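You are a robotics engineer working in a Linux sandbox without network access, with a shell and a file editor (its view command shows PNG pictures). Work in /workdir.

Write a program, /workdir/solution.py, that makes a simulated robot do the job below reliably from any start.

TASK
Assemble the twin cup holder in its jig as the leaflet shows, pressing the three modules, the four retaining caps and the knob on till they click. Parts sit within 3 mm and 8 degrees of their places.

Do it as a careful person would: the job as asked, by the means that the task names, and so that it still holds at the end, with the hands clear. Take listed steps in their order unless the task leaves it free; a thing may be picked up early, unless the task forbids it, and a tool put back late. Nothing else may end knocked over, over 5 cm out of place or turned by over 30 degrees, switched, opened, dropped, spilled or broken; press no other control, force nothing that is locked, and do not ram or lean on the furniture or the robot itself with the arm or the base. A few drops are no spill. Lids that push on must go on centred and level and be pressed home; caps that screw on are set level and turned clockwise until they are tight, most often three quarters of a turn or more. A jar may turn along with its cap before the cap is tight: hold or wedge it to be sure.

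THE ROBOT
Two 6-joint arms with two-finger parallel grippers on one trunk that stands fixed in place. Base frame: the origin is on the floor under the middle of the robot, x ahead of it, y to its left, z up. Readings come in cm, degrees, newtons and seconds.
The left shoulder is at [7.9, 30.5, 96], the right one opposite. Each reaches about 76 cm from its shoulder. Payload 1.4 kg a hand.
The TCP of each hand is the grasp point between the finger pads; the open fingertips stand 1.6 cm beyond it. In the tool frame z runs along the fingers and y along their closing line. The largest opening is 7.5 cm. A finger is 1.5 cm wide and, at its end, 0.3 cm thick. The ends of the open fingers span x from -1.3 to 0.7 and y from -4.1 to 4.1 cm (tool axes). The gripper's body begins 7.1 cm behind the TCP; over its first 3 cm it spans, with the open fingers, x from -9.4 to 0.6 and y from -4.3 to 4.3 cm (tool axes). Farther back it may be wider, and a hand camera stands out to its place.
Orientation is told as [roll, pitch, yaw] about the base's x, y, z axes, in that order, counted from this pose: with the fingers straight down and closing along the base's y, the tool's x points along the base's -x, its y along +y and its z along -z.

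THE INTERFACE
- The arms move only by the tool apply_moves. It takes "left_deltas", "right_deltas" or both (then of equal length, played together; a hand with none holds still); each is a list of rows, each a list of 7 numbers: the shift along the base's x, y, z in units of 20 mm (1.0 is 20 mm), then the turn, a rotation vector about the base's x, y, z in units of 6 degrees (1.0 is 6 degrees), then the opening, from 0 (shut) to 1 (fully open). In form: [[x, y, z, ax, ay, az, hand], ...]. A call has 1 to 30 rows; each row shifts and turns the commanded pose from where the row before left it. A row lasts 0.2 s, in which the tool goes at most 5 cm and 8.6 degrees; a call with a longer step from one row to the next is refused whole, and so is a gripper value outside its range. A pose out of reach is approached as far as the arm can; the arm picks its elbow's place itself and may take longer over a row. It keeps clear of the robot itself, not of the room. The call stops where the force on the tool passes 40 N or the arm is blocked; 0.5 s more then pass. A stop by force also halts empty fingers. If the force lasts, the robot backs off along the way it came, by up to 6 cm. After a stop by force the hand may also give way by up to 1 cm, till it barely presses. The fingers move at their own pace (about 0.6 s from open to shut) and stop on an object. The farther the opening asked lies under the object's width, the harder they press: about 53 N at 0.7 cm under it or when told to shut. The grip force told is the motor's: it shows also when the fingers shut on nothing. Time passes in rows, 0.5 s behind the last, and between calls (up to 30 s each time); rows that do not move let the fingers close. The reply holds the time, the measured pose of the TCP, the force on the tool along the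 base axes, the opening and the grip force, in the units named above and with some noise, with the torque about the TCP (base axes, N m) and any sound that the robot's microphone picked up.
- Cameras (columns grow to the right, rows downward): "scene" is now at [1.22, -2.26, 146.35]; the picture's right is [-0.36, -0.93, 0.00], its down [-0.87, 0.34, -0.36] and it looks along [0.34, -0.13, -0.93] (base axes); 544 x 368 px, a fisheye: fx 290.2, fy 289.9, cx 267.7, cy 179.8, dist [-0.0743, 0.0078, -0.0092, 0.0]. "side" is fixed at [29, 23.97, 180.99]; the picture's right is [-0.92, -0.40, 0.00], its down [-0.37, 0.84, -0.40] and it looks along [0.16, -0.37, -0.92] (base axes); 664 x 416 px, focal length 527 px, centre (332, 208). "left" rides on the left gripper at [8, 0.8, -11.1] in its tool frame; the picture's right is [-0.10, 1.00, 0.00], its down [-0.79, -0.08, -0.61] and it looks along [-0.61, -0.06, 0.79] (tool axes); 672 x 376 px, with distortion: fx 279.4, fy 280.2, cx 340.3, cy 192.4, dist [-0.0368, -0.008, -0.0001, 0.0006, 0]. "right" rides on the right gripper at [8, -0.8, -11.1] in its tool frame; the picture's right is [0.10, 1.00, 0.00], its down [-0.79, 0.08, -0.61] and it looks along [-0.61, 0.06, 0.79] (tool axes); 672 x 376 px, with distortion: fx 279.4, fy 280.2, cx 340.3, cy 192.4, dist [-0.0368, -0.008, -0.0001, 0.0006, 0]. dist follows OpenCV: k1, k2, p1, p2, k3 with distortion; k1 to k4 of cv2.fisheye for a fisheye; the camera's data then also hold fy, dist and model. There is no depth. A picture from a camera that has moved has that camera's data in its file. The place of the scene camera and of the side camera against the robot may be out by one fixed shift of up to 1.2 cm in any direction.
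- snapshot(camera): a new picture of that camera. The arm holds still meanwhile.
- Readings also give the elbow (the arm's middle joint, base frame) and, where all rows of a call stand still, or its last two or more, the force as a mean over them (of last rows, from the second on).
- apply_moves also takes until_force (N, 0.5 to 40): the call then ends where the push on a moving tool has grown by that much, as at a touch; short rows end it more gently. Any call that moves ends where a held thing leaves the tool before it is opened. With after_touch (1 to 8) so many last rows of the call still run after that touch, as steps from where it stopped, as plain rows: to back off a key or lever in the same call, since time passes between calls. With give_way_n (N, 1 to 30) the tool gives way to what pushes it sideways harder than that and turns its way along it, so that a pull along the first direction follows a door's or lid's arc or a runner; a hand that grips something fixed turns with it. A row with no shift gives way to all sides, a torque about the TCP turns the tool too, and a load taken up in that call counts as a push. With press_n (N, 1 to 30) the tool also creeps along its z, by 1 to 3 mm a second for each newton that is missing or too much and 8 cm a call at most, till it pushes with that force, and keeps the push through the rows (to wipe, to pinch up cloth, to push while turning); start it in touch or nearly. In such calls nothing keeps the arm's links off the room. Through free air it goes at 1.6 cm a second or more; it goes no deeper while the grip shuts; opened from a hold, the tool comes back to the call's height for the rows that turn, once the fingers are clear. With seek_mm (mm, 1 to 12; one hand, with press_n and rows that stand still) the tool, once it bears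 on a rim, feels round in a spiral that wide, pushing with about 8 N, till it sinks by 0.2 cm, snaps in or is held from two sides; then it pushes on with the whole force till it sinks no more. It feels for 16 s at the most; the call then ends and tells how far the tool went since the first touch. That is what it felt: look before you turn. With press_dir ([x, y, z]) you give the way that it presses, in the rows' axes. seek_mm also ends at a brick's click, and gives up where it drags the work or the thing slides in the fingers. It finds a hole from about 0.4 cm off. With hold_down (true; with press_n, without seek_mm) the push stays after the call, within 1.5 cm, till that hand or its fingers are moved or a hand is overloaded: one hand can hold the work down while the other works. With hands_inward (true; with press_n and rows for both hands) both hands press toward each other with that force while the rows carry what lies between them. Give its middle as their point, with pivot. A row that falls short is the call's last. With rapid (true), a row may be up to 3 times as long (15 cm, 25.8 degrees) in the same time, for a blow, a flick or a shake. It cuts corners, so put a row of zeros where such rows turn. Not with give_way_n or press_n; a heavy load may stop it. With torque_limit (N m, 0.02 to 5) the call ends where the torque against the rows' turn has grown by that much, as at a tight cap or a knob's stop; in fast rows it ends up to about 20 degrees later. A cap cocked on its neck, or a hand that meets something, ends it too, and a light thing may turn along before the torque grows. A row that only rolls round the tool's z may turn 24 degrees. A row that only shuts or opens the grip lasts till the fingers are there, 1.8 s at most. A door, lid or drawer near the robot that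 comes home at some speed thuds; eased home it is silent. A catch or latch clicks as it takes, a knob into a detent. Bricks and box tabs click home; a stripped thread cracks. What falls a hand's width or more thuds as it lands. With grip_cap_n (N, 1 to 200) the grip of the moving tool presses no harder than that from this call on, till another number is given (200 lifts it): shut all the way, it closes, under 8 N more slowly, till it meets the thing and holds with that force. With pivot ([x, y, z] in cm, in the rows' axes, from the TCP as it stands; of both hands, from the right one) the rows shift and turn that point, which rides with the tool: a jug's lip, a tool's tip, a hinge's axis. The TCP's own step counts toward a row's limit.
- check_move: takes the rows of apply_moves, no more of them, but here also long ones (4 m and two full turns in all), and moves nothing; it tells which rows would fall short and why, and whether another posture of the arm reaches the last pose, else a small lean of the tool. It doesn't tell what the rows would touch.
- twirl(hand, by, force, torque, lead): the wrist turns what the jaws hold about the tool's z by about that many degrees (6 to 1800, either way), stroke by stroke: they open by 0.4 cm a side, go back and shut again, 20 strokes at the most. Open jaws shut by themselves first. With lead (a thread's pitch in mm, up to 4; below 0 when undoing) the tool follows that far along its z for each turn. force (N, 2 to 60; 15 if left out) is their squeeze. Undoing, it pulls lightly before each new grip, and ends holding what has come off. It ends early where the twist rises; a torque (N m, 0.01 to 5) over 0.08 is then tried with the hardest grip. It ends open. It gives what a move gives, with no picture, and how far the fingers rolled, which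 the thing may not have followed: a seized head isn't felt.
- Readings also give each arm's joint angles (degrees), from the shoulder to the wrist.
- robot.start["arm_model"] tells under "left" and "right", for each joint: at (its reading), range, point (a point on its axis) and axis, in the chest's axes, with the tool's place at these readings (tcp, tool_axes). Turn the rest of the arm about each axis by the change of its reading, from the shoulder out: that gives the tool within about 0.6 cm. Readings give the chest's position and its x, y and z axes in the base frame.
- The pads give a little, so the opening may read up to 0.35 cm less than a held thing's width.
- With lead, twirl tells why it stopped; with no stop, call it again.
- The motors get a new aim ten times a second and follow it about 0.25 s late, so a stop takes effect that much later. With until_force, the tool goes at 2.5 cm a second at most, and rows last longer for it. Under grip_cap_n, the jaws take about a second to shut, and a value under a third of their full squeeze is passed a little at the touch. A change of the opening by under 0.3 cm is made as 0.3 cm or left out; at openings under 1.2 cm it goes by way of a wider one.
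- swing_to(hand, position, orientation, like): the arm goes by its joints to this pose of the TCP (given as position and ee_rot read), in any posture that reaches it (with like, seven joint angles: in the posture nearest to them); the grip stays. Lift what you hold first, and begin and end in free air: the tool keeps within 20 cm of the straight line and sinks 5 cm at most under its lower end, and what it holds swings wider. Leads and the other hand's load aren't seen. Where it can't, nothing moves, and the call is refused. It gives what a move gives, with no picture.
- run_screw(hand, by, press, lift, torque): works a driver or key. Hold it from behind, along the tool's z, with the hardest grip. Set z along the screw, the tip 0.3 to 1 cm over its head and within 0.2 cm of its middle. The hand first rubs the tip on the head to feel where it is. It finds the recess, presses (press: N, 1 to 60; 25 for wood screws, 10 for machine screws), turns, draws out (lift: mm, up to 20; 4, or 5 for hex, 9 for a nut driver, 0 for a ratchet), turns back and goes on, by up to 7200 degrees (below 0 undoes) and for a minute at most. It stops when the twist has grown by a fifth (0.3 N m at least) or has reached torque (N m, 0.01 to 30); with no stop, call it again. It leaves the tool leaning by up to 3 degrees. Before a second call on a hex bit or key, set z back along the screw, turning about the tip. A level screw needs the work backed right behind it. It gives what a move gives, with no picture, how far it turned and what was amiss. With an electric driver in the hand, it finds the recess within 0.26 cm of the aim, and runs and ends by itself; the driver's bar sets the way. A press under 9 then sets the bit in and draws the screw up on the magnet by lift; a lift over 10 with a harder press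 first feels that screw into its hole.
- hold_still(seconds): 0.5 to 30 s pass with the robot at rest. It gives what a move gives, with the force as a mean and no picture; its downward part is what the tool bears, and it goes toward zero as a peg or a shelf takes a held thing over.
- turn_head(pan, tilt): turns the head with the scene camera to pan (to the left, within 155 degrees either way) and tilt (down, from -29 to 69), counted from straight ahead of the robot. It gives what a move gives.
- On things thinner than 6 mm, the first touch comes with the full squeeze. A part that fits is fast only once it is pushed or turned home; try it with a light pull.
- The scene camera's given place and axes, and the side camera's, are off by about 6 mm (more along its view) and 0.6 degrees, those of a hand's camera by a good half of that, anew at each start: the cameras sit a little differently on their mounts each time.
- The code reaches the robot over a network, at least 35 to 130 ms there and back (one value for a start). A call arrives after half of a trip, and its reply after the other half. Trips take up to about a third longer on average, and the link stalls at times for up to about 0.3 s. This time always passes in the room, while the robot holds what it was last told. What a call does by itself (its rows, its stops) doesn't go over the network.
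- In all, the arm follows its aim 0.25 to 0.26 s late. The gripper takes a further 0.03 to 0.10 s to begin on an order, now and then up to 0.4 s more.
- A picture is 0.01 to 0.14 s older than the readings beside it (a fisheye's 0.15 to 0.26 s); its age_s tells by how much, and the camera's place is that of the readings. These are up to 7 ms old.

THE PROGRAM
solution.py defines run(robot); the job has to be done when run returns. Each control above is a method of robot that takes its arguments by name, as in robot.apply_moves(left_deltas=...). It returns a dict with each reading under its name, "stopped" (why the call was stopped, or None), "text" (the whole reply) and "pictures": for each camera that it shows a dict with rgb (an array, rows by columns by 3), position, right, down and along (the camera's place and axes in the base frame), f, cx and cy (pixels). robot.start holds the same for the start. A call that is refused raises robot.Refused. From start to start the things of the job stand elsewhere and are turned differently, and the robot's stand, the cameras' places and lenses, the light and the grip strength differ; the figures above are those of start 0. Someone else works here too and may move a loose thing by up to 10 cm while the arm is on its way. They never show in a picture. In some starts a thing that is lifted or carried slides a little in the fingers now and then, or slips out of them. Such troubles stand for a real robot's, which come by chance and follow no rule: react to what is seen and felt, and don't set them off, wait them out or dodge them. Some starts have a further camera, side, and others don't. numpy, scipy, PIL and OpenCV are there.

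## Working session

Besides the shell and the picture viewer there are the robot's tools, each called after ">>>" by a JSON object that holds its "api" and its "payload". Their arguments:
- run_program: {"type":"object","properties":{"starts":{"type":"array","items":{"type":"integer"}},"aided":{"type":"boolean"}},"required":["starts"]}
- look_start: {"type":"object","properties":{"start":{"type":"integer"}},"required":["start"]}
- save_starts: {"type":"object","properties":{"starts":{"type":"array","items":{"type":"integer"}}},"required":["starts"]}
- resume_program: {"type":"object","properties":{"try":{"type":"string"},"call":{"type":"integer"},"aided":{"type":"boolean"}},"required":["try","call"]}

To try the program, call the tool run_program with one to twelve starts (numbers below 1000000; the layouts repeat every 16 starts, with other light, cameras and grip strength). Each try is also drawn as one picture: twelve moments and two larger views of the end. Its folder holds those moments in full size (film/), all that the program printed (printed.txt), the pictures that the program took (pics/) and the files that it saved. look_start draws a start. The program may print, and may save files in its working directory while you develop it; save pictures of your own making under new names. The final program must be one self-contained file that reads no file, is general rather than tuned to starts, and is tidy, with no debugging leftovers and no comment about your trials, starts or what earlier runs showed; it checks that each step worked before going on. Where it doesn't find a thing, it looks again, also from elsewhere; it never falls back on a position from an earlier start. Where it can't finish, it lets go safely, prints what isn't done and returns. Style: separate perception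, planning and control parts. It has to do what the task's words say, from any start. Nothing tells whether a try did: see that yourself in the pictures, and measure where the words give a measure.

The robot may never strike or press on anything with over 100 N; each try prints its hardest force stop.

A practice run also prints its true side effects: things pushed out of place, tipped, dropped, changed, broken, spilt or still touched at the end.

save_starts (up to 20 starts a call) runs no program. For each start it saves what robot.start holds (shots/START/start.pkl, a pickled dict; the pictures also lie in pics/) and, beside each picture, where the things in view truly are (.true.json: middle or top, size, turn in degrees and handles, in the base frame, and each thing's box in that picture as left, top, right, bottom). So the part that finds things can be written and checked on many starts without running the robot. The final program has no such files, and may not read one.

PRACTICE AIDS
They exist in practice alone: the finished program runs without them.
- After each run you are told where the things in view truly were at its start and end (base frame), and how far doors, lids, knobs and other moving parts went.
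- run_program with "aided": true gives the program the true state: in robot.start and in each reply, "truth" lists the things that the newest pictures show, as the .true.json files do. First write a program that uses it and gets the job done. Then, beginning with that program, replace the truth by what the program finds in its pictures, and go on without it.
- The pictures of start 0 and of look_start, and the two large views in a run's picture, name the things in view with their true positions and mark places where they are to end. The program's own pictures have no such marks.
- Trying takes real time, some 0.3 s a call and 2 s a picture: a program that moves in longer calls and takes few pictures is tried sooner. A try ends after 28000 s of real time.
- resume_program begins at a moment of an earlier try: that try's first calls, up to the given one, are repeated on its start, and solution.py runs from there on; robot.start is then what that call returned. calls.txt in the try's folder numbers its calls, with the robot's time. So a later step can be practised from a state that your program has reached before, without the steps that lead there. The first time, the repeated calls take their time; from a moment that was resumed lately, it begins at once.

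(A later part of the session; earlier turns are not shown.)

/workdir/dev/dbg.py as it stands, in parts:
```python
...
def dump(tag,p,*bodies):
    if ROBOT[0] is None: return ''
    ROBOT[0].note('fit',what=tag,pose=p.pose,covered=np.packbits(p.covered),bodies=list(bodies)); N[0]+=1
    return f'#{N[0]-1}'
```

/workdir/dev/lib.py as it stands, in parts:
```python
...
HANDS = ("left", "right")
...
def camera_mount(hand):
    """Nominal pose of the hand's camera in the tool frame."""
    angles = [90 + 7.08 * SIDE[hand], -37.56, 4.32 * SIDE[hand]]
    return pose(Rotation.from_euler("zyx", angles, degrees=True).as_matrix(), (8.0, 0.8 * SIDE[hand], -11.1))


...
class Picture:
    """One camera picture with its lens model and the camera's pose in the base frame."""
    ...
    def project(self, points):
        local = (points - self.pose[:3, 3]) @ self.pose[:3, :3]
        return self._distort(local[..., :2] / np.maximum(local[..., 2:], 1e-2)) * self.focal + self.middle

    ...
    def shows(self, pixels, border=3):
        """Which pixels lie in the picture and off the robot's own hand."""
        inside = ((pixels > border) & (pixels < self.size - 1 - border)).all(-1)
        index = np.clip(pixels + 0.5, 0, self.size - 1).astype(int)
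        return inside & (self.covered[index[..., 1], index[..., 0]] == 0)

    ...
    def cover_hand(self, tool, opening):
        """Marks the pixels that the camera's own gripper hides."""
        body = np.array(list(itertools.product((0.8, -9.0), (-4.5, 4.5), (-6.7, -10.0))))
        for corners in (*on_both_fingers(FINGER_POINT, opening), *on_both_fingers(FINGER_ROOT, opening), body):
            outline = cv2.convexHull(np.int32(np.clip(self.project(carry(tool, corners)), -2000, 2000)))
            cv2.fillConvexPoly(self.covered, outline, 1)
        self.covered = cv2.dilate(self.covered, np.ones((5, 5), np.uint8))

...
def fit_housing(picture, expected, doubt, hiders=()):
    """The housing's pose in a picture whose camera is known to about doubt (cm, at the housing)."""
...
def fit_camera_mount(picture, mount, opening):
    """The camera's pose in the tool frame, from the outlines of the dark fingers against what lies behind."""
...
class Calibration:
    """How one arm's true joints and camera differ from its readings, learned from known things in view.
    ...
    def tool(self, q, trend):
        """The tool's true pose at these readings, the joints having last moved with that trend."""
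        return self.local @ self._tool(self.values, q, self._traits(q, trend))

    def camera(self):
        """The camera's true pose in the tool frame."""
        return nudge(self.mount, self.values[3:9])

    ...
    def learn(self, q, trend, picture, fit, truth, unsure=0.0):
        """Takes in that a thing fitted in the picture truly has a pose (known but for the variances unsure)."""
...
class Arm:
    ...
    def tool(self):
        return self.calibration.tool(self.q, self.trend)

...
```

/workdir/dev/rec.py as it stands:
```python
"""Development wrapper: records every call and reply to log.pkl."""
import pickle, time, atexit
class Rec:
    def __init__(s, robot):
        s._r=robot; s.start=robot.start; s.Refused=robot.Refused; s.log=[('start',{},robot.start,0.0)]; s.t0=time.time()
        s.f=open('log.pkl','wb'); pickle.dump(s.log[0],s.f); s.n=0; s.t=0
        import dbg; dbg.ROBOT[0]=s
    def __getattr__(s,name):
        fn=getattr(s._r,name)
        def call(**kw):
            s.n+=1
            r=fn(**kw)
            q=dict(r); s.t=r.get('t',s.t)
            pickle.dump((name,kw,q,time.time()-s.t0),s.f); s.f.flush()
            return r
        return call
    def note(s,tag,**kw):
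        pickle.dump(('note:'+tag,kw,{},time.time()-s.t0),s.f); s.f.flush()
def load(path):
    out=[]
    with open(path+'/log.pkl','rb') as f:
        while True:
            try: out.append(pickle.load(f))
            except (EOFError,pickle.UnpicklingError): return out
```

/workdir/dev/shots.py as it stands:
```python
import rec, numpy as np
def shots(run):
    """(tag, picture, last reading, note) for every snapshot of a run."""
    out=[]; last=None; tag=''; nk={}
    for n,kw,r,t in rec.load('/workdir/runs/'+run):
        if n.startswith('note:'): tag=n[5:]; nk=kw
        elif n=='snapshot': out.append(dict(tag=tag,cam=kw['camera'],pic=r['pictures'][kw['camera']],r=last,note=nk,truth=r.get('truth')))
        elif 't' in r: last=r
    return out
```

>>> {"api": "run_program", "payload": {"starts": [0,1,2,3,4,5,6,7], "aided": true}}

```text
start 0: the program ran to its end; ended at 70 s after 52 calls; force stops 0; side effects: none; picture: runs/016_start0/film.png
truly, at the start (base frame, cm): blue well mat middle [41.3, 3.1, 74.4], turned 157.0 degrees; white light ring middle [59.1, 2.6, 74.4], turned 18.0 degrees; blue well mat middle [44.0, 15.5, 74.4], turned 63.0 degrees; white light ring middle [65.6, -39.3, 74.4], turned 86.0 degrees; orange grip finger middle [38.9, -21.6, 75.4], turned 28.0 degrees; orange grip finger middle [69.2, 7.1, 75.4], turned 62.0 degrees; orange grip finger middle [51.4, 11.9, 75.4], turned -92.0 degrees; orange grip finger middle [70.3, -1.2, 75.4], turned 152.0 degrees; orange grip finger middle [50.3, 7.5, 75.4], turned -14.0 degrees; orange grip finger middle [62.9, 13.5, 75.4], turned 179.0 degrees; black trim bezel middle [67.0, -17.5, 74.4], turned -90.0 degrees; black charger module middle [55.8, -44.2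, 75.0], turned 15.0 degrees; yellow lamp module middle [47.7, -41.3, 74.7], turned -141.0 degrees; green dimmer module middle [38.2, -29.1, 74.9], turned -49.0 degrees; silver dimmer knob middle [35.8, -34.9, 74.7], turned -1.0 degrees; white retaining cap middle [35.6, -39.1, 74.6], turned 57.0 degrees
truly, at the end (base frame, cm): blue well mat middle [41.3, 3.1, 74.4], turned 157.0 degrees; white light ring middle [59.1, 2.6, 74.4], turned 18.0 degrees; blue well mat middle [44.0, 15.5, 74.4], turned 63.0 degrees; white light ring middle [65.6, -39.3, 74.4], turned 86.0 degrees; orange grip finger middle [38.9, -21.6, 75.4], turned 28.0 degrees; orange grip finger middle [69.2, 7.1, 75.4], turned 62.0 degrees; orange grip finger middle [51.4, 11.9, 75.4], turned -92.0 degrees; orange grip finger middle [70.3, -1.2, 75.4], turned 152.0 degrees; orange grip finger middle [50.3, 7.5, 75.4], turned -14.0 degrees; orange grip finger middle [62.9, 13.5, 75.4], turned 179.0 degrees; black trim bezel middle [67.0, -17.5, 74.4], turned -90.0 degrees; black charger module middle [55.8, -44.2, 75.0], turned 15.0 degrees; yellow lamp module middle [47.7, -41.3, 74.7], turned -141.0 degrees; green dimmer module middle [38.2, -29.1, 74.9], turned -49.0 degrees; silver dimmer knob middle [35.8, -34.9, 74.7], turned -1.0 degrees; white retaining cap middle [35.6, -39.1, 74.6], turned 57.0 degrees

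start 1: the program ran to its end; ended at 113 s after 66 calls; force stops 0; side effects: none; picture: runs/016_start1/film.png
truly, at the start (base frame, cm): blue well mat middle [52.7, 19.7, 74.4], turned -85.0 degrees; white light ring middle [68.5, 12.0, 74.4], turned -90.0 degrees; blue well mat middle [42.3, 11.9, 74.4], turned 90.0 degrees; white light ring middle [65.6, -27.3, 74.4], turned 68.0 degrees; orange grip finger middle [41.3, -2.7, 75.4], turned -108.0 degrees; orange grip finger middle [35.4, -4.4, 75.4], turned -163.0 degrees; orange grip finger middle [75.5, 7.9, 75.4], turned -80.0 degrees; orange grip finger middle [69.3, 23.7, 75.4], turned 29.0 degrees; orange grip finger middle [35.2, 23.7, 75.4], turned 108.0 degrees; orange grip finger middle [60.9, 25.9, 75.4], turned -124.0 degrees; black trim bezel middle [66.3, -7.3, 74.4], turned -96.0 degrees; black charger module middle [37.8, -21.5, 75.0], turned -143.0 degrees; yellow lamp module middle [41.8, -7.8, 74.7], turned -59.0 degrees; green dimmer module middle [49.6, -25.7, 74.9], turned 59.0 degrees; silver dimmer knob middle [52.4, -37.9, 74.7], turned -86.0 degrees; white retaining cap middle [44.6, -26.1, 74.6], turned 121.0 degrees
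truly, at the end (base frame, cm): blue well mat middle [52.7, 19.7, 74.4], turned -85.0 degrees; white light ring middle [68.5, 12.0, 74.4], turned -90.0 degrees; blue well mat middle [42.3, 11.9, 74.4], turned 90.0 degrees; white light ring middle [65.6, -27.3, 74.4], turned 68.0 degrees; orange grip finger middle [41.3, -2.7, 75.4], turned -108.0 degrees; orange grip finger middle [35.4, -4.4, 75.4], turned -163.0 degrees; orange grip finger middle [75.5, 7.9, 75.4], turned -80.0 degrees; orange grip finger middle [69.3, 23.7, 75.4], turned 29.0 degrees; orange grip finger middle [35.2, 23.7, 75.4], turned 108.0 degrees; orange grip finger middle [60.9, 25.9, 75.4], turned -124.0 degrees; black trim bezel middle [66.3, -7.3, 74.4], turned -96.0 degrees; black charger module middle [37.8, -21.5, 75.0], turned -143.0 degrees; yellow lamp module middle [41.8, -7.8, 74.7], turned -59.0 degrees; green dimmer module middle [49.6, -25.7, 74.9], turned 59.0 degrees; silver dimmer knob middle [52.4, -37.9, 74.7], turned -86.0 degrees; white retaining cap middle [44.6, -26.1, 74.6], turned 121.0 degrees

start 2: the program ran to its end; ended at 72 s after 52 calls; force stops 0; side effects: none; picture: runs/016_start2/film.png
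truly, at the start (base frame, cm): blue well mat middle [54.7, 15.4, 74.4], turned 34.0 degrees; white light ring middle [55.9, 28.0, 74.4], turned 153.0 degrees; blue well mat middle [35.1, 17.3, 74.4], turned -4.0 degrees; white light ring middle [68.0, -25.7, 74.4], turned -137.0 degrees; orange grip finger middle [40.5, -3.7, 75.4], turned 103.0 degrees; orange grip finger middle [46.5, 7.7, 75.4], turned -63.0 degrees; orange grip finger middle [40.0, 10.3, 75.4], turned 68.0 degrees; orange grip finger middle [70.6, 25.8, 75.4], turned 95.0 degrees; orange grip finger middle [44.9, 12.1, 75.4], turned 101.0 degrees; orange grip finger middle [47.0, 20.0, 75.4], turned 103.0 degrees; black trim bezel middle [69.9, -5.5, 74.4], turned -92.0 degrees; black charger module middle [41.6, -37.4, 75.0], turned 168.0 degrees; yellow lamp module middle [59.0, -38.1, 74.7], turned -146.0 degrees; green dimmer module middle [56.0, -30.3, 74.9], turned -59.0 degrees; silver dimmer knob middle [47.7, -37.0, 74.7], turned -10.0 degrees; white retaining cap middle [39.8, -9.2, 74.6], turned 55.0 degrees
truly, at the end (base frame, cm): blue well mat middle [54.7, 15.4, 74.4], turned 34.0 degrees; white light ring middle [55.9, 28.0, 74.4], turned 153.0 degrees; blue well mat middle [35.1, 17.3, 74.4], turned -4.0 degrees; white light ring middle [68.0, -25.7, 74.4], turned -137.0 degrees; orange grip finger middle [40.5, -3.7, 75.4], turned 103.0 degrees; orange grip finger middle [46.5, 7.7, 75.4], turned -63.0 degrees; orange grip finger middle [40.0, 10.3, 75.4], turned 68.0 degrees; orange grip finger middle [70.6, 25.8, 75.4], turned 95.0 degrees; orange grip finger middle [44.9, 12.1, 75.4], turned 101.0 degrees; orange grip finger middle [47.0, 20.0, 75.4], turned 103.0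 degrees; black trim bezel middle [69.9, -5.5, 74.4], turned -92.0 degrees; black charger module middle [41.6, -37.4, 75.0], turned 168.0 degrees; yellow lamp module middle [59.0, -38.1, 74.7], turned -146.0 degrees; green dimmer module middle [56.0, -30.3, 74.9], turned -59.0 degrees; silver dimmer knob middle [47.7, -37.0, 74.7], turned -10.0 degrees; white retaining cap middle [39.8, -9.2, 74.6], turned 55.0 degrees

start 3: the program ran to its end; ended at 106 s after 66 calls; force stops 0; side effects: none; picture: runs/016_start3/film.png
truly, at the start (base frame, cm): blue well mat middle [38.3, 19.4, 74.4], turned -147.0 degrees; white light ring middle [67.6, 8.8, 74.4], turned -82.0 degrees; blue well mat middle [48.8, 6.7, 74.4], turned -32.0 degrees; white light ring middle [41.9, -34.1, 74.4], turned 21.0 degrees; orange grip finger middle [58.1, 2.8, 75.4], turned 11.0 degrees; orange grip finger middle [54.2, 22.8, 75.4], turned -79.0 degrees; orange grip finger middle [51.5, 17.4, 75.4], turned 161.0 degrees; orange grip finger middle [57.0, 16.2, 75.4], turned 73.0 degrees; orange grip finger middle [52.8, 30.2, 75.4], turned 143.0 degrees; orange grip finger middle [71.4, 18.2, 75.4], turned -83.0 degrees; black trim bezel middle [65.4, -11.5, 74.4], turned -91.0 degrees; black charger module middle [53.4, -43.0, 75.0], turned -7.0 degrees; yellow lamp module middle [75.0, -36.3, 74.7], turned 113.0 degrees; green dimmer module middle [66.2, -34.9, 74.9], turned 122.0 degrees; silver dimmer knob middle [70.2, -29.6, 74.7], turned 156.0 degrees; white retaining cap middle [35.2, -4.0, 74.6], turned 125.0 degrees
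truly, at the end (base frame, cm): blue well mat middle [38.3, 19.4, 74.4], turned -147.0 degrees; white light ring middle [67.6, 8.8, 74.4], turned -82.0 degrees; blue well mat middle [48.8, 6.7, 74.4], turned -32.0 degrees; white light ring middle [41.9, -34.1, 74.4], turned 21.0 degrees; orange grip finger middle [58.1, 2.8, 75.4], turned 11.0 degrees; orange grip finger middle [54.2, 22.8, 75.4], turned -79.0 degrees; orange grip finger middle [51.5, 17.4, 75.4], turned 161.0 degrees; orange grip finger middle [57.0, 16.2, 75.4], turned 73.0 degrees; orange grip finger middle [52.8, 30.2, 75.4], turned 143.0 degrees; orange grip finger middle [71.4, 18.2, 75.4], turned -83.0 degrees; black trim bezel middle [65.4, -11.5, 74.4], turned -91.0 degrees; black charger module middle [53.4, -43.0, 75.0], turned -7.0 degrees; yellow lamp module middle [75.0, -36.3, 74.7], turned 113.0 degrees; green dimmer module middle [66.2, -34.9, 74.9], turned 122.0 degrees; silver dimmer knob middle [70.2, -29.6, 74.7], turned 156.0 degrees; white retaining cap middle [35.2, -4.0, 74.6], turned 125.0 degrees

start 4: the program ran to its end; ended at 73 s after 52 calls; force stops 0; side effects: none; picture: runs/016_start4/film.png
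truly, at the start (base frame, cm): blue well mat middle [40.1, 29.2, 74.4], turned -177.0 degrees; white light ring middle [71.4, 8.9, 74.4], turned -94.0 degrees; blue well mat middle [38.0, 7.5, 74.4], turned 142.0 degrees; white light ring middle [67.1, -31.0, 74.4], turned 5.0 degrees; orange grip finger middle [49.8, 23.2, 75.4], turned -38.0 degrees; orange grip finger middle [68.7, 19.1, 75.4], turned -178.0 degrees; orange grip finger middle [74.2, 17.4, 75.4], turned 16.0 degrees; orange grip finger middle [55.0, 35.8, 75.4], turned 118.0 degrees; orange grip finger middle [54.8, 22.4, 75.4], turned -66.0 degrees; orange grip finger middle [59.2, 12.6, 75.4], turned -116.0 degrees; black trim bezel middle [66.4, -11.0, 74.4], turned 75.0 degrees; black charger module middle [35.5, -3.0, 75.0], turned 148.0 degrees; yellow lamp module middle [47.7, -27.6, 74.7], turned 93.0 degrees; green dimmer module middle [59.0, -33.2, 74.9], turned 94.0 degrees; silver dimmer knob middle [49.4, -36.4, 74.7], turned -2.0 degrees; white retaining cap middle [40.1, -13.1, 74.6], turned 90.0 degrees
truly, at the end (base frame, cm): blue well mat middle [40.1, 29.2, 74.4], turned -177.0 degrees; white light ring middle [71.4, 8.9, 74.4], turned -94.0 degrees; blue well mat middle [38.0, 7.5, 74.4], turned 142.0 degrees; white light ring middle [67.1, -31.0, 74.4], turned 5.0 degrees; orange grip finger middle [49.8, 23.2, 75.4], turned -38.0 degrees; orange grip finger middle [68.7, 19.1, 75.4], turned -178.0 degrees; orange grip finger middle [74.2, 17.4, 75.4], turned 16.0 degrees; orange grip finger middle [55.0, 35.8, 75.4], turned 118.0 degrees; orange grip finger middle [54.8, 22.4, 75.4], turned -66.0 degrees; orange grip finger middle [59.2, 12.6, 75.4], turned -116.0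 degrees; black trim bezel middle [66.4, -11.0, 74.4], turned 75.0 degrees; black charger module middle [35.5, -3.0, 75.0], turned 148.0 degrees; yellow lamp module middle [47.7, -27.6, 74.7], turned 93.0 degrees; green dimmer module middle [59.0, -33.2, 74.9], turned 94.0 degrees; silver dimmer knob middle [49.4, -36.4, 74.7], turned -2.0 degrees; white retaining cap middle [40.1, -13.1, 74.6], turned 90.0 degrees

start 5: the program ran to its end; ended at 76 s after 52 calls; force stops 0; side effects: none; picture: runs/016_start5/film.png
truly, at the start (base frame, cm): blue well mat middle [37.2, -23.5, 74.4], turned -62.0 degrees; white light ring middle [66.8, 10.4, 74.4], turned -88.0 degrees; blue well mat middle [79.1, 15.6, 74.4], turned 156.0 degrees; white light ring middle [68.7, -38.1, 74.4], turned 156.0 degrees; orange grip finger middle [71.4, 19.4, 75.4], turned 69.0 degrees; orange grip finger middle [47.8, 1.7, 75.4], turned -8.0 degrees; orange grip finger middle [52.1, 9.4, 75.4], turned 137.0 degrees; orange grip finger middle [40.3, 11.5, 75.4], turned -95.0 degrees; orange grip finger middle [51.8, 28.2, 75.4], turned 139.0 degrees; orange grip finger middle [46.0, 12.3, 75.4], turned -112.0 degrees; black trim bezel middle [68.9, -12.0, 74.4], turned -86.0 degrees; black charger module middle [51.6, -32.6, 75.0], turned -48.0 degrees; yellow lamp module middle [53.5, -39.8, 74.7], turned 68.0 degrees; green dimmer module middle [45.6, -31.8, 74.9], turned 124.0 degrees; silver dimmer knob middle [57.8, -30.3, 74.7], turned 120.0 degrees; white retaining cap middle [38.0, -9.4, 74.6], turned -24.0 degrees
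truly, at the end (base frame, cm): blue well mat middle [37.2, -23.5, 74.4], turned -62.0 degrees; white light ring middle [66.8, 10.4, 74.4], turned -88.0 degrees; blue well mat middle [79.1, 15.6, 74.4], turned 156.0 degrees; white light ring middle [68.7, -38.1, 74.4], turned 156.0 degrees; orange grip finger middle [71.4, 19.4, 75.4], turned 69.0 degrees; orange grip finger middle [47.8, 1.7, 75.4], turned -8.0 degrees; orange grip finger middle [52.1, 9.4, 75.4], turned 137.0 degrees; orange grip finger middle [40.3, 11.5, 75.4], turned -95.0 degrees; orange grip finger middle [51.8, 28.2, 75.4], turned 139.0 degrees; orange grip finger middle [46.0, 12.3, 75.4], turned -112.0 degrees; black trim bezel middle [68.9, -12.0, 74.4], turned -86.0 degrees; black charger module middle [51.6, -32.6, 75.0], turned -48.0 degrees; yellow lamp module middle [53.5, -39.8, 74.7], turned 68.0 degrees; green dimmer module middle [45.6, -31.8, 74.9], turned 124.0 degrees; silver dimmer knob middle [57.8, -30.3, 74.7], turned 120.0 degrees; white retaining cap middle [38.0, -9.4, 74.6], turned -24.0 degrees

start 6: the program ran to its end; ended at 70 s after 52 calls; force stops 0; side effects: none; picture: runs/016_start6/film.png
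truly, at the start (base frame, cm): blue well mat middle [39.7, 9.4, 74.4], turned 21.0 degrees; white light ring middle [63.9, 6.7, 74.4], turned -122.0 degrees; blue well mat middle [54.1, 21.6, 74.4], turned -161.0 degrees; white light ring middle [67.9, -38.9, 74.4], turned -164.0 degrees; orange grip finger middle [44.5, 24.5, 75.4], turned -53.0 degrees; orange grip finger middle [79.3, 16.4, 75.4], turned -174.0 degrees; orange grip finger middle [56.7, 29.3, 75.4], turned 147.0 degrees; orange grip finger middle [47.8, 7.2, 75.4], turned -16.0 degrees; orange grip finger middle [54.6, 13.8, 75.4], turned -83.0 degrees; orange grip finger middle [72.5, 16.5, 75.4], turned 11.0 degrees; black trim bezel middle [66.1, -14.0, 74.4], turned -96.0 degrees; black charger module middle [39.6, -10.3, 75.0], turned 28.0 degrees; yellow lamp module middle [41.6, -31.4, 74.7], turned 120.0 degrees; green dimmer module middle [51.4, -37.1, 74.9], turned -135.0 degrees; silver dimmer knob middle [37.8, -26.5, 74.7], turned 71.0 degrees; white retaining cap middle [49.5, -26.8, 74.6], turned -178.0 degrees
truly, at the end (base frame, cm): blue well mat middle [39.7, 9.4, 74.4], turned 21.0 degrees; white light ring middle [63.9, 6.7, 74.4], turned -122.0 degrees; blue well mat middle [54.1, 21.6, 74.4], turned -161.0 degrees; white light ring middle [67.9, -38.9, 74.4], turned -164.0 degrees; orange grip finger middle [44.5, 24.5, 75.4], turned -53.0 degrees; orange grip finger middle [79.3, 16.4, 75.4], turned -174.0 degrees; orange grip finger middle [56.7, 29.3, 75.4], turned 147.0 degrees; orange grip finger middle [47.8, 7.2, 75.4], turned -16.0 degrees; orange grip finger middle [54.6, 13.8, 75.4], turned -83.0 degrees; orange grip finger middle [72.5, 16.5, 75.4], turned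 11.0 degrees; black trim bezel middle [66.1, -14.0, 74.4], turned -96.0 degrees; black charger module middle [39.6, -10.3, 75.0], turned 28.0 degrees; yellow lamp module middle [41.6, -31.4, 74.7], turned 120.0 degrees; green dimmer module middle [51.4, -37.1, 74.9], turned -135.0 degrees; silver dimmer knob middle [37.8, -26.5, 74.7], turned 71.0 degrees; white retaining cap middle [49.5, -26.8, 74.6], turned -178.0 degrees

start 7: the program ran to its end; ended at 34 s after 52 calls; force stops 0; side effects: none; picture: runs/016_start7/film.png
truly, at the start (base frame, cm): blue well mat middle [41.3, 16.8, 74.4], turned -113.0 degrees; white light ring middle [69.3, 8.4, 74.4], turned -116.0 degrees; blue well mat middle [57.1, 8.5, 74.4], turned -117.0 degrees; white light ring middle [59.0, -34.3, 74.4], turned -175.0 degrees; orange grip finger middle [43.0, 3.7, 75.4], turned -81.0 degrees; orange grip finger middle [41.0, 25.5, 75.4], turned -8.0 degrees; orange grip finger middle [56.4, 23.0, 75.4], turned 99.0 degrees; orange grip finger middle [35.7, 4.8, 75.4], turned -138.0 degrees; orange grip finger middle [56.9, 16.7, 75.4], turned 127.0 degrees; orange grip finger middle [74.3, 17.9, 75.4], turned -137.0 degrees; black trim bezel middle [70.1, -14.3, 74.4], turned -91.0 degrees; black charger module middle [50.3, -38.8, 75.0], turned 140.0 degrees; yellow lamp module middle [65.0, -43.5, 74.7], turned 145.0 degrees; green dimmer module middle [47.8, -28.3, 74.9], turned 157.0 degrees; silver dimmer knob middle [39.6, -23.4, 74.7], turned 148.0 degrees; white retaining cap middle [56.2, -27.1, 74.6], turned -100.0 degrees
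truly, at the end (base frame, cm): blue well mat middle [41.3, 16.8, 74.4], turned -113.0 degrees; white light ring middle [69.3, 8.4, 74.4], turned -116.0 degrees; blue well mat middle [57.1, 8.5, 74.4], turned -117.0 degrees; white light ring middle [59.0, -34.3, 74.4], turned -175.0 degrees; orange grip finger middle [43.0, 3.7, 75.4], turned -81.0 degrees; orange grip finger middle [41.0, 25.5, 75.4], turned -8.0 degrees; orange grip finger middle [56.4, 23.0, 75.4], turned 99.0 degrees; orange grip finger middle [35.7, 4.8, 75.4], turned -138.0 degrees; orange grip finger middle [56.9, 16.7, 75.4], turned 127.0 degrees; orange grip finger middle [74.3, 17.9, 75.4], turned -137.0 degrees; black trim bezel middle [70.1, -14.3, 74.4], turned -91.0 degrees; black charger module middle [50.3, -38.8, 75.0], turned 140.0 degrees; yellow lamp module middle [65.0, -43.5, 74.7], turned 145.0 degrees; green dimmer module middle [47.8, -28.3, 74.9], turned 157.0 degrees; silver dimmer knob middle [39.6, -23.4, 74.7], turned 148.0 degrees; white retaining cap middle [56.2, -27.1, 74.6], turned -100.0 degrees
```

```bash
cd /workdir/dev
cat /tmp/mem.txt; for s in 0 1 2 3 4 5 6 7; do head -4 ../runs/016_start$s/out.txt | tr '\n' '|' | tr -s ' '; echo; done; grep -h wall ../runs/016_start[13]/out.txt; grep anchor ../runs/016_start[03]/out.txt | cut -d' ' -f5-
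```

```text
               total        used        free      shared  buff/cache   available
Mem:            3984        1204        2626          13         375        2780
Swap:              0           0           0
USER       PID %CPU %MEM    VSZ   RSS TTY      STAT START   TIME COMMAND
0 left .96 [50.07 -17.75 79.43] -89.99|0 right .57 [69.06 -20.33 76.01] -91.63|0 scene .92 [51.66 -16.71 79.17] -89.63|0 true [51.40 -17.30 80.40] -90.00|
0 left .94 [50.32 -8.30 80.46] -88.43|0 right .95 [49.46 -9.67 78.37] -93.85|0 scene .38 [34.98 -1.25 81.47] -89.57|0 true [49.60 -6.50 80.40] -88.00|
0 left .96 [50.63 -8.99 81.06] -89.19|0 right .96 [50.21 -9.66 78.61] -91.52|0 scene .92 [50.24 -7.01 80.10] -89.90|0 true [49.60 -7.70 80.40] -90.00|
0 left .94 [49.85 -12.31 78.61] -90.85|0 right .94 [49.91 -12.45 79.08] -87.76|0 scene .74 [50.56 -12.92 79.42] -90.20|0 true [50.50 -14.30 80.40] -90.00|
0 left .00 [32.80 4.40 80.00] -90.00|0 right .98 [50.17 -7.55 79.32] -92.17|0 scene .79 [51.07 -5.80 79.14] -90.54|0 true [50.20 -5.60 80.40] -92.00|
0 left .94 [46.70 -13.02 79.07] -94.41|0 right .95 [50.63 -12.89 79.54] -91.09|0 scene .86 [51.17 -12.32 80.11] -89.62|0 true [49.60 -12.50 80.40] -90.00|
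0 left .91 [50.51 -13.55 80.17] -89.24|0 right .96 [49.48 -13.30 78.43] -88.93|0 scene .83 [49.21 -11.67 80.22] -90.41|0 true [49.60 -12.50 80.40] -90.00|
0 left .91 [51.77 -12.08 79.77] -89.00|0 right .97 [50.18 -12.70 79.45] -91.85|0 scene .73 [69.38 -15.71 75.57] -90.97|0 true [51.10 -13.10 80.40] -90.00|
80 wall -4 33.00 [34.20 -4.02 4.97] [4.7, 1.9, -1.2]
82 wall -4 34.00 [35.15 -3.94 4.94] [5.2, 1.6, -1.5]
84 wall -4 35.00 [36.21 -3.86 4.78] [4.1, 2.1, -1.3]
85 wall -4 36.00 [36.34 -3.82 4.80] [4.8, 5.2, -.5]
88 wall -4 37.00 [36.40 -3.82 4.83] [3.6, 8.3, -.1]
96 wall 8 33.00 [34.12 7.44 5.42] [-4.0, -.2, 1.9]
98 wall 8 34.00 [35.28 7.25 4.55] [1.3, .3, 1.2]
100 wall 8 35.00 [36.11 9.12 8.17] [-2.6, 1.0, .3]
103 wall 8 36.00 [36.38 7.98 5.73] [-2.3, 3.4, 4.4]
105 wall 8 37.00 [36.42 8.07 5.70] [.4, 6.5, 4.4]
75 wall -4 33.00 [34.24 -3.94 5.07] [5.3, 2.0, -.6]
77 wall -4 34.00 [35.39 -3.98 5.25] [4.9, 1.1, -1.4]
78 wall -4 35.00 [36.22 -3.99 5.21] [4.4, 2.2, -1.1]
80 wall -4 36.00 [36.34 -4.06 5.24] [4.0, 5.1, 1.2]
82 wall -4 37.00 [36.43 -4.16 5.15] [.5, 12.0, 7.1]
91 wall 8 33.00 [34.28 7.62 4.77] [-4.6, .6, 1.8]
93 wall 8 34.00 [35.21 7.44 4.44] [.3, .4, -1.0]
95 wall 8 35.00 [36.26 7.81 4.81] [.4, 1.1, -1.5]
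97 wall 8 36.00 [36.37 7.70 4.79] [3.6, 2.8, .2]
99 wall 8 37.00 [36.41 7.62 4.76] [7.7, 5.5, 1.4]
#0 .93 659 [-.73 -.28 -.16 -.44 .79 .06]
#1 .96 629 [-.10 -.04 -.10 -.01 .25 .11]
#2 .92 614 [.07 -.03 .07 -.18 .06 .20]
#3 .93 638 [.00 .08 -.09 -.21 .01 -.06]
#4 .97 588 [-.32 -.54 .23 .30 -3.14 -2.94]
#5 .99 557 [-.13 .03 -.17 -.07 .27 -.03]
#6 .96 619 [-.14 -.02 .23 -.07 -.07 .01]
#7 .98 581 [.03 .07 -.03 .03 -.06 -.01]
#0 .95 619 [-.06 .15 .00 .14 .35 .35]
#1 .94 620 [-.15 -.10 -.00 -.21 .04 .05]
#2 .92 605 [.02 .06 .04 .05 -.05 .38]
#3 .94 610 [-.02 .03 -.14 .08 -.11 -.10]
#4 .95 579 [-.02 -.19 -.24 -.20 .15 -.25]
#5 .99 556 [-.06 .05 -.08 -.13 .28 -.07]
#6 .95 619 [-.14 -.06 -.05 -.12 .08 -.27]
#7 .98 577 [.04 .05 .01 .11 -.08 .18]
```

```bash
cd /workdir/dev
cat > mk016.py <<'E'
from dv import *
OUT={}
for st in range(8):
    run=f'016_start{st}'; L=rec.load('/workdir/runs/'+run); start=L[0][2]; H=[kw['H'] for n,kw,r,t in L if n=='note:H'][0]
    if st in(1,7): print('skip?',st,H[:3,3])
    S=shots(run); truth={}
    for s in S:
        for it in s['truth']: truth[(it['name'],tuple(it['centre']))]=it
    V=[]
    for h in HANDS:
        cal=Calibration(h,fit_camera_mount(Picture(start['pictures'][h]),camera_mount(h),7.5)); M=[s for s in S if s['cam']==h]
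        for k,s in enumerate(M):
            n=s['note']; T=n['tool'] if k==0 else cal.tool(n['q'],n['trend']); p=Picture(s['pic'],T@cal.camera()); p.cover_hand(T,n['width'])
            if p.shows(p.project(H[:3,3]),0) or s['tag']=='house':
                f=fit_housing(p,H,1.)
                if f.support>.7 and f.count>200: cal.learn(n['q'],n['trend'],p,f,H)
            cal.local=np.eye(4)
        for s in M:
            n=s['note']; T=cal.tool(n['q'],n['trend']); V.append(dict(tag=s['tag'],pic=s['pic'],pose=T@cal.camera(),tool=T,width=n['width'],hand=h))
        print(st,h,len(cal.views),cal.values[:3],cal.values[9:15])
    OUT[st]=(H,V,list(truth.values())); print(len(truth),sorted(set(k[0] for k in truth)) if st==0 else '')
pickle.dump(OUT,open('d016.pkl','wb'))
E
python mk016.py
```

```text
0 left 7 [ 0.33  0.3  -0.02] [ 0.54 -1.44  0.16 -1.47  0.38 -0.44]
0 right 9 [ 2.98  0.48 -0.36] [ 0.12 -0.86  0.46  3.85  1.04  2.62]
16 ['black charger module', 'black trim bezel', 'blue well mat', 'green dimmer module', 'orange grip finger', 'silver dimmer knob', 'white light ring', 'white retaining cap', 'yellow lamp module']
skip? 1 [49.89 -8.99 80.  ]
1 left 7 [ 0.57 -1.04 -0.05] [-1.65 -0.98 -0.12  0.97  3.05 -0.6 ]
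1 right 11 [-1.85 -0.04 -0.04] [-0.89 -0.82  0.18 -1.89 -1.69  3.64]
16 
2 left 7 [ 0.71 -0.07 -0.26] [-0.14 -0.92 -0.66  3.04  2.44 -0.66]
2 right 10 [-1.23  0.54 -0.1 ] [-0.67 -0.78  0.21 -2.26  1.67  2.36]
16 
3 left 7 [-0.41 -0.36 -0.06] [ 0.34 -0.85 -0.63 -0.89 -0.37  0.14]
3 right 10 [-0.75 -0.52 -0.17] [-0.39 -0.65 -0.17 -1.44  0.7  -1.86]
17 
4 left 7 [ 2.14  2.19 -0.16] [ 0.6  -0.57  0.22  2.84 -2.28 -0.49]
4 right 9 [ 0.38  2.48 -0.21] [-0.08 -0.65 -0.22  0.51 -1.98  1.55]
17 
5 left 6 [ 1.25 -0.26 -0.09] [ 0.92 -0.98  0.16  1.6   0.45  3.52]
5 right 10 [ 0.87 -0.01 -0.19] [ 0.16 -0.39 -0.24  0.57  0.27  1.38]
16 
6 left 7 [-2.6   1.07 -0.04] [-0.24 -1.17 -0.43 -3.21  0.24 -1.42]
6 right 10 [-2.71  1.14 -0.12] [-1.05 -0.43 -0.69 -2.17  1.26 -0.39]
17 
skip? 7 [ 69.38 -15.71  80.  ]
7 left 10 [19.06 -3.53  0.07] [ 0.09 -0.38 -0.58  0.72  0.73 -2.21]
7 right 13 [17.71 -2.34  0.05] [-0.55  0.83 -0.97 -0.66 -1.24  1.6 ]
16 
```

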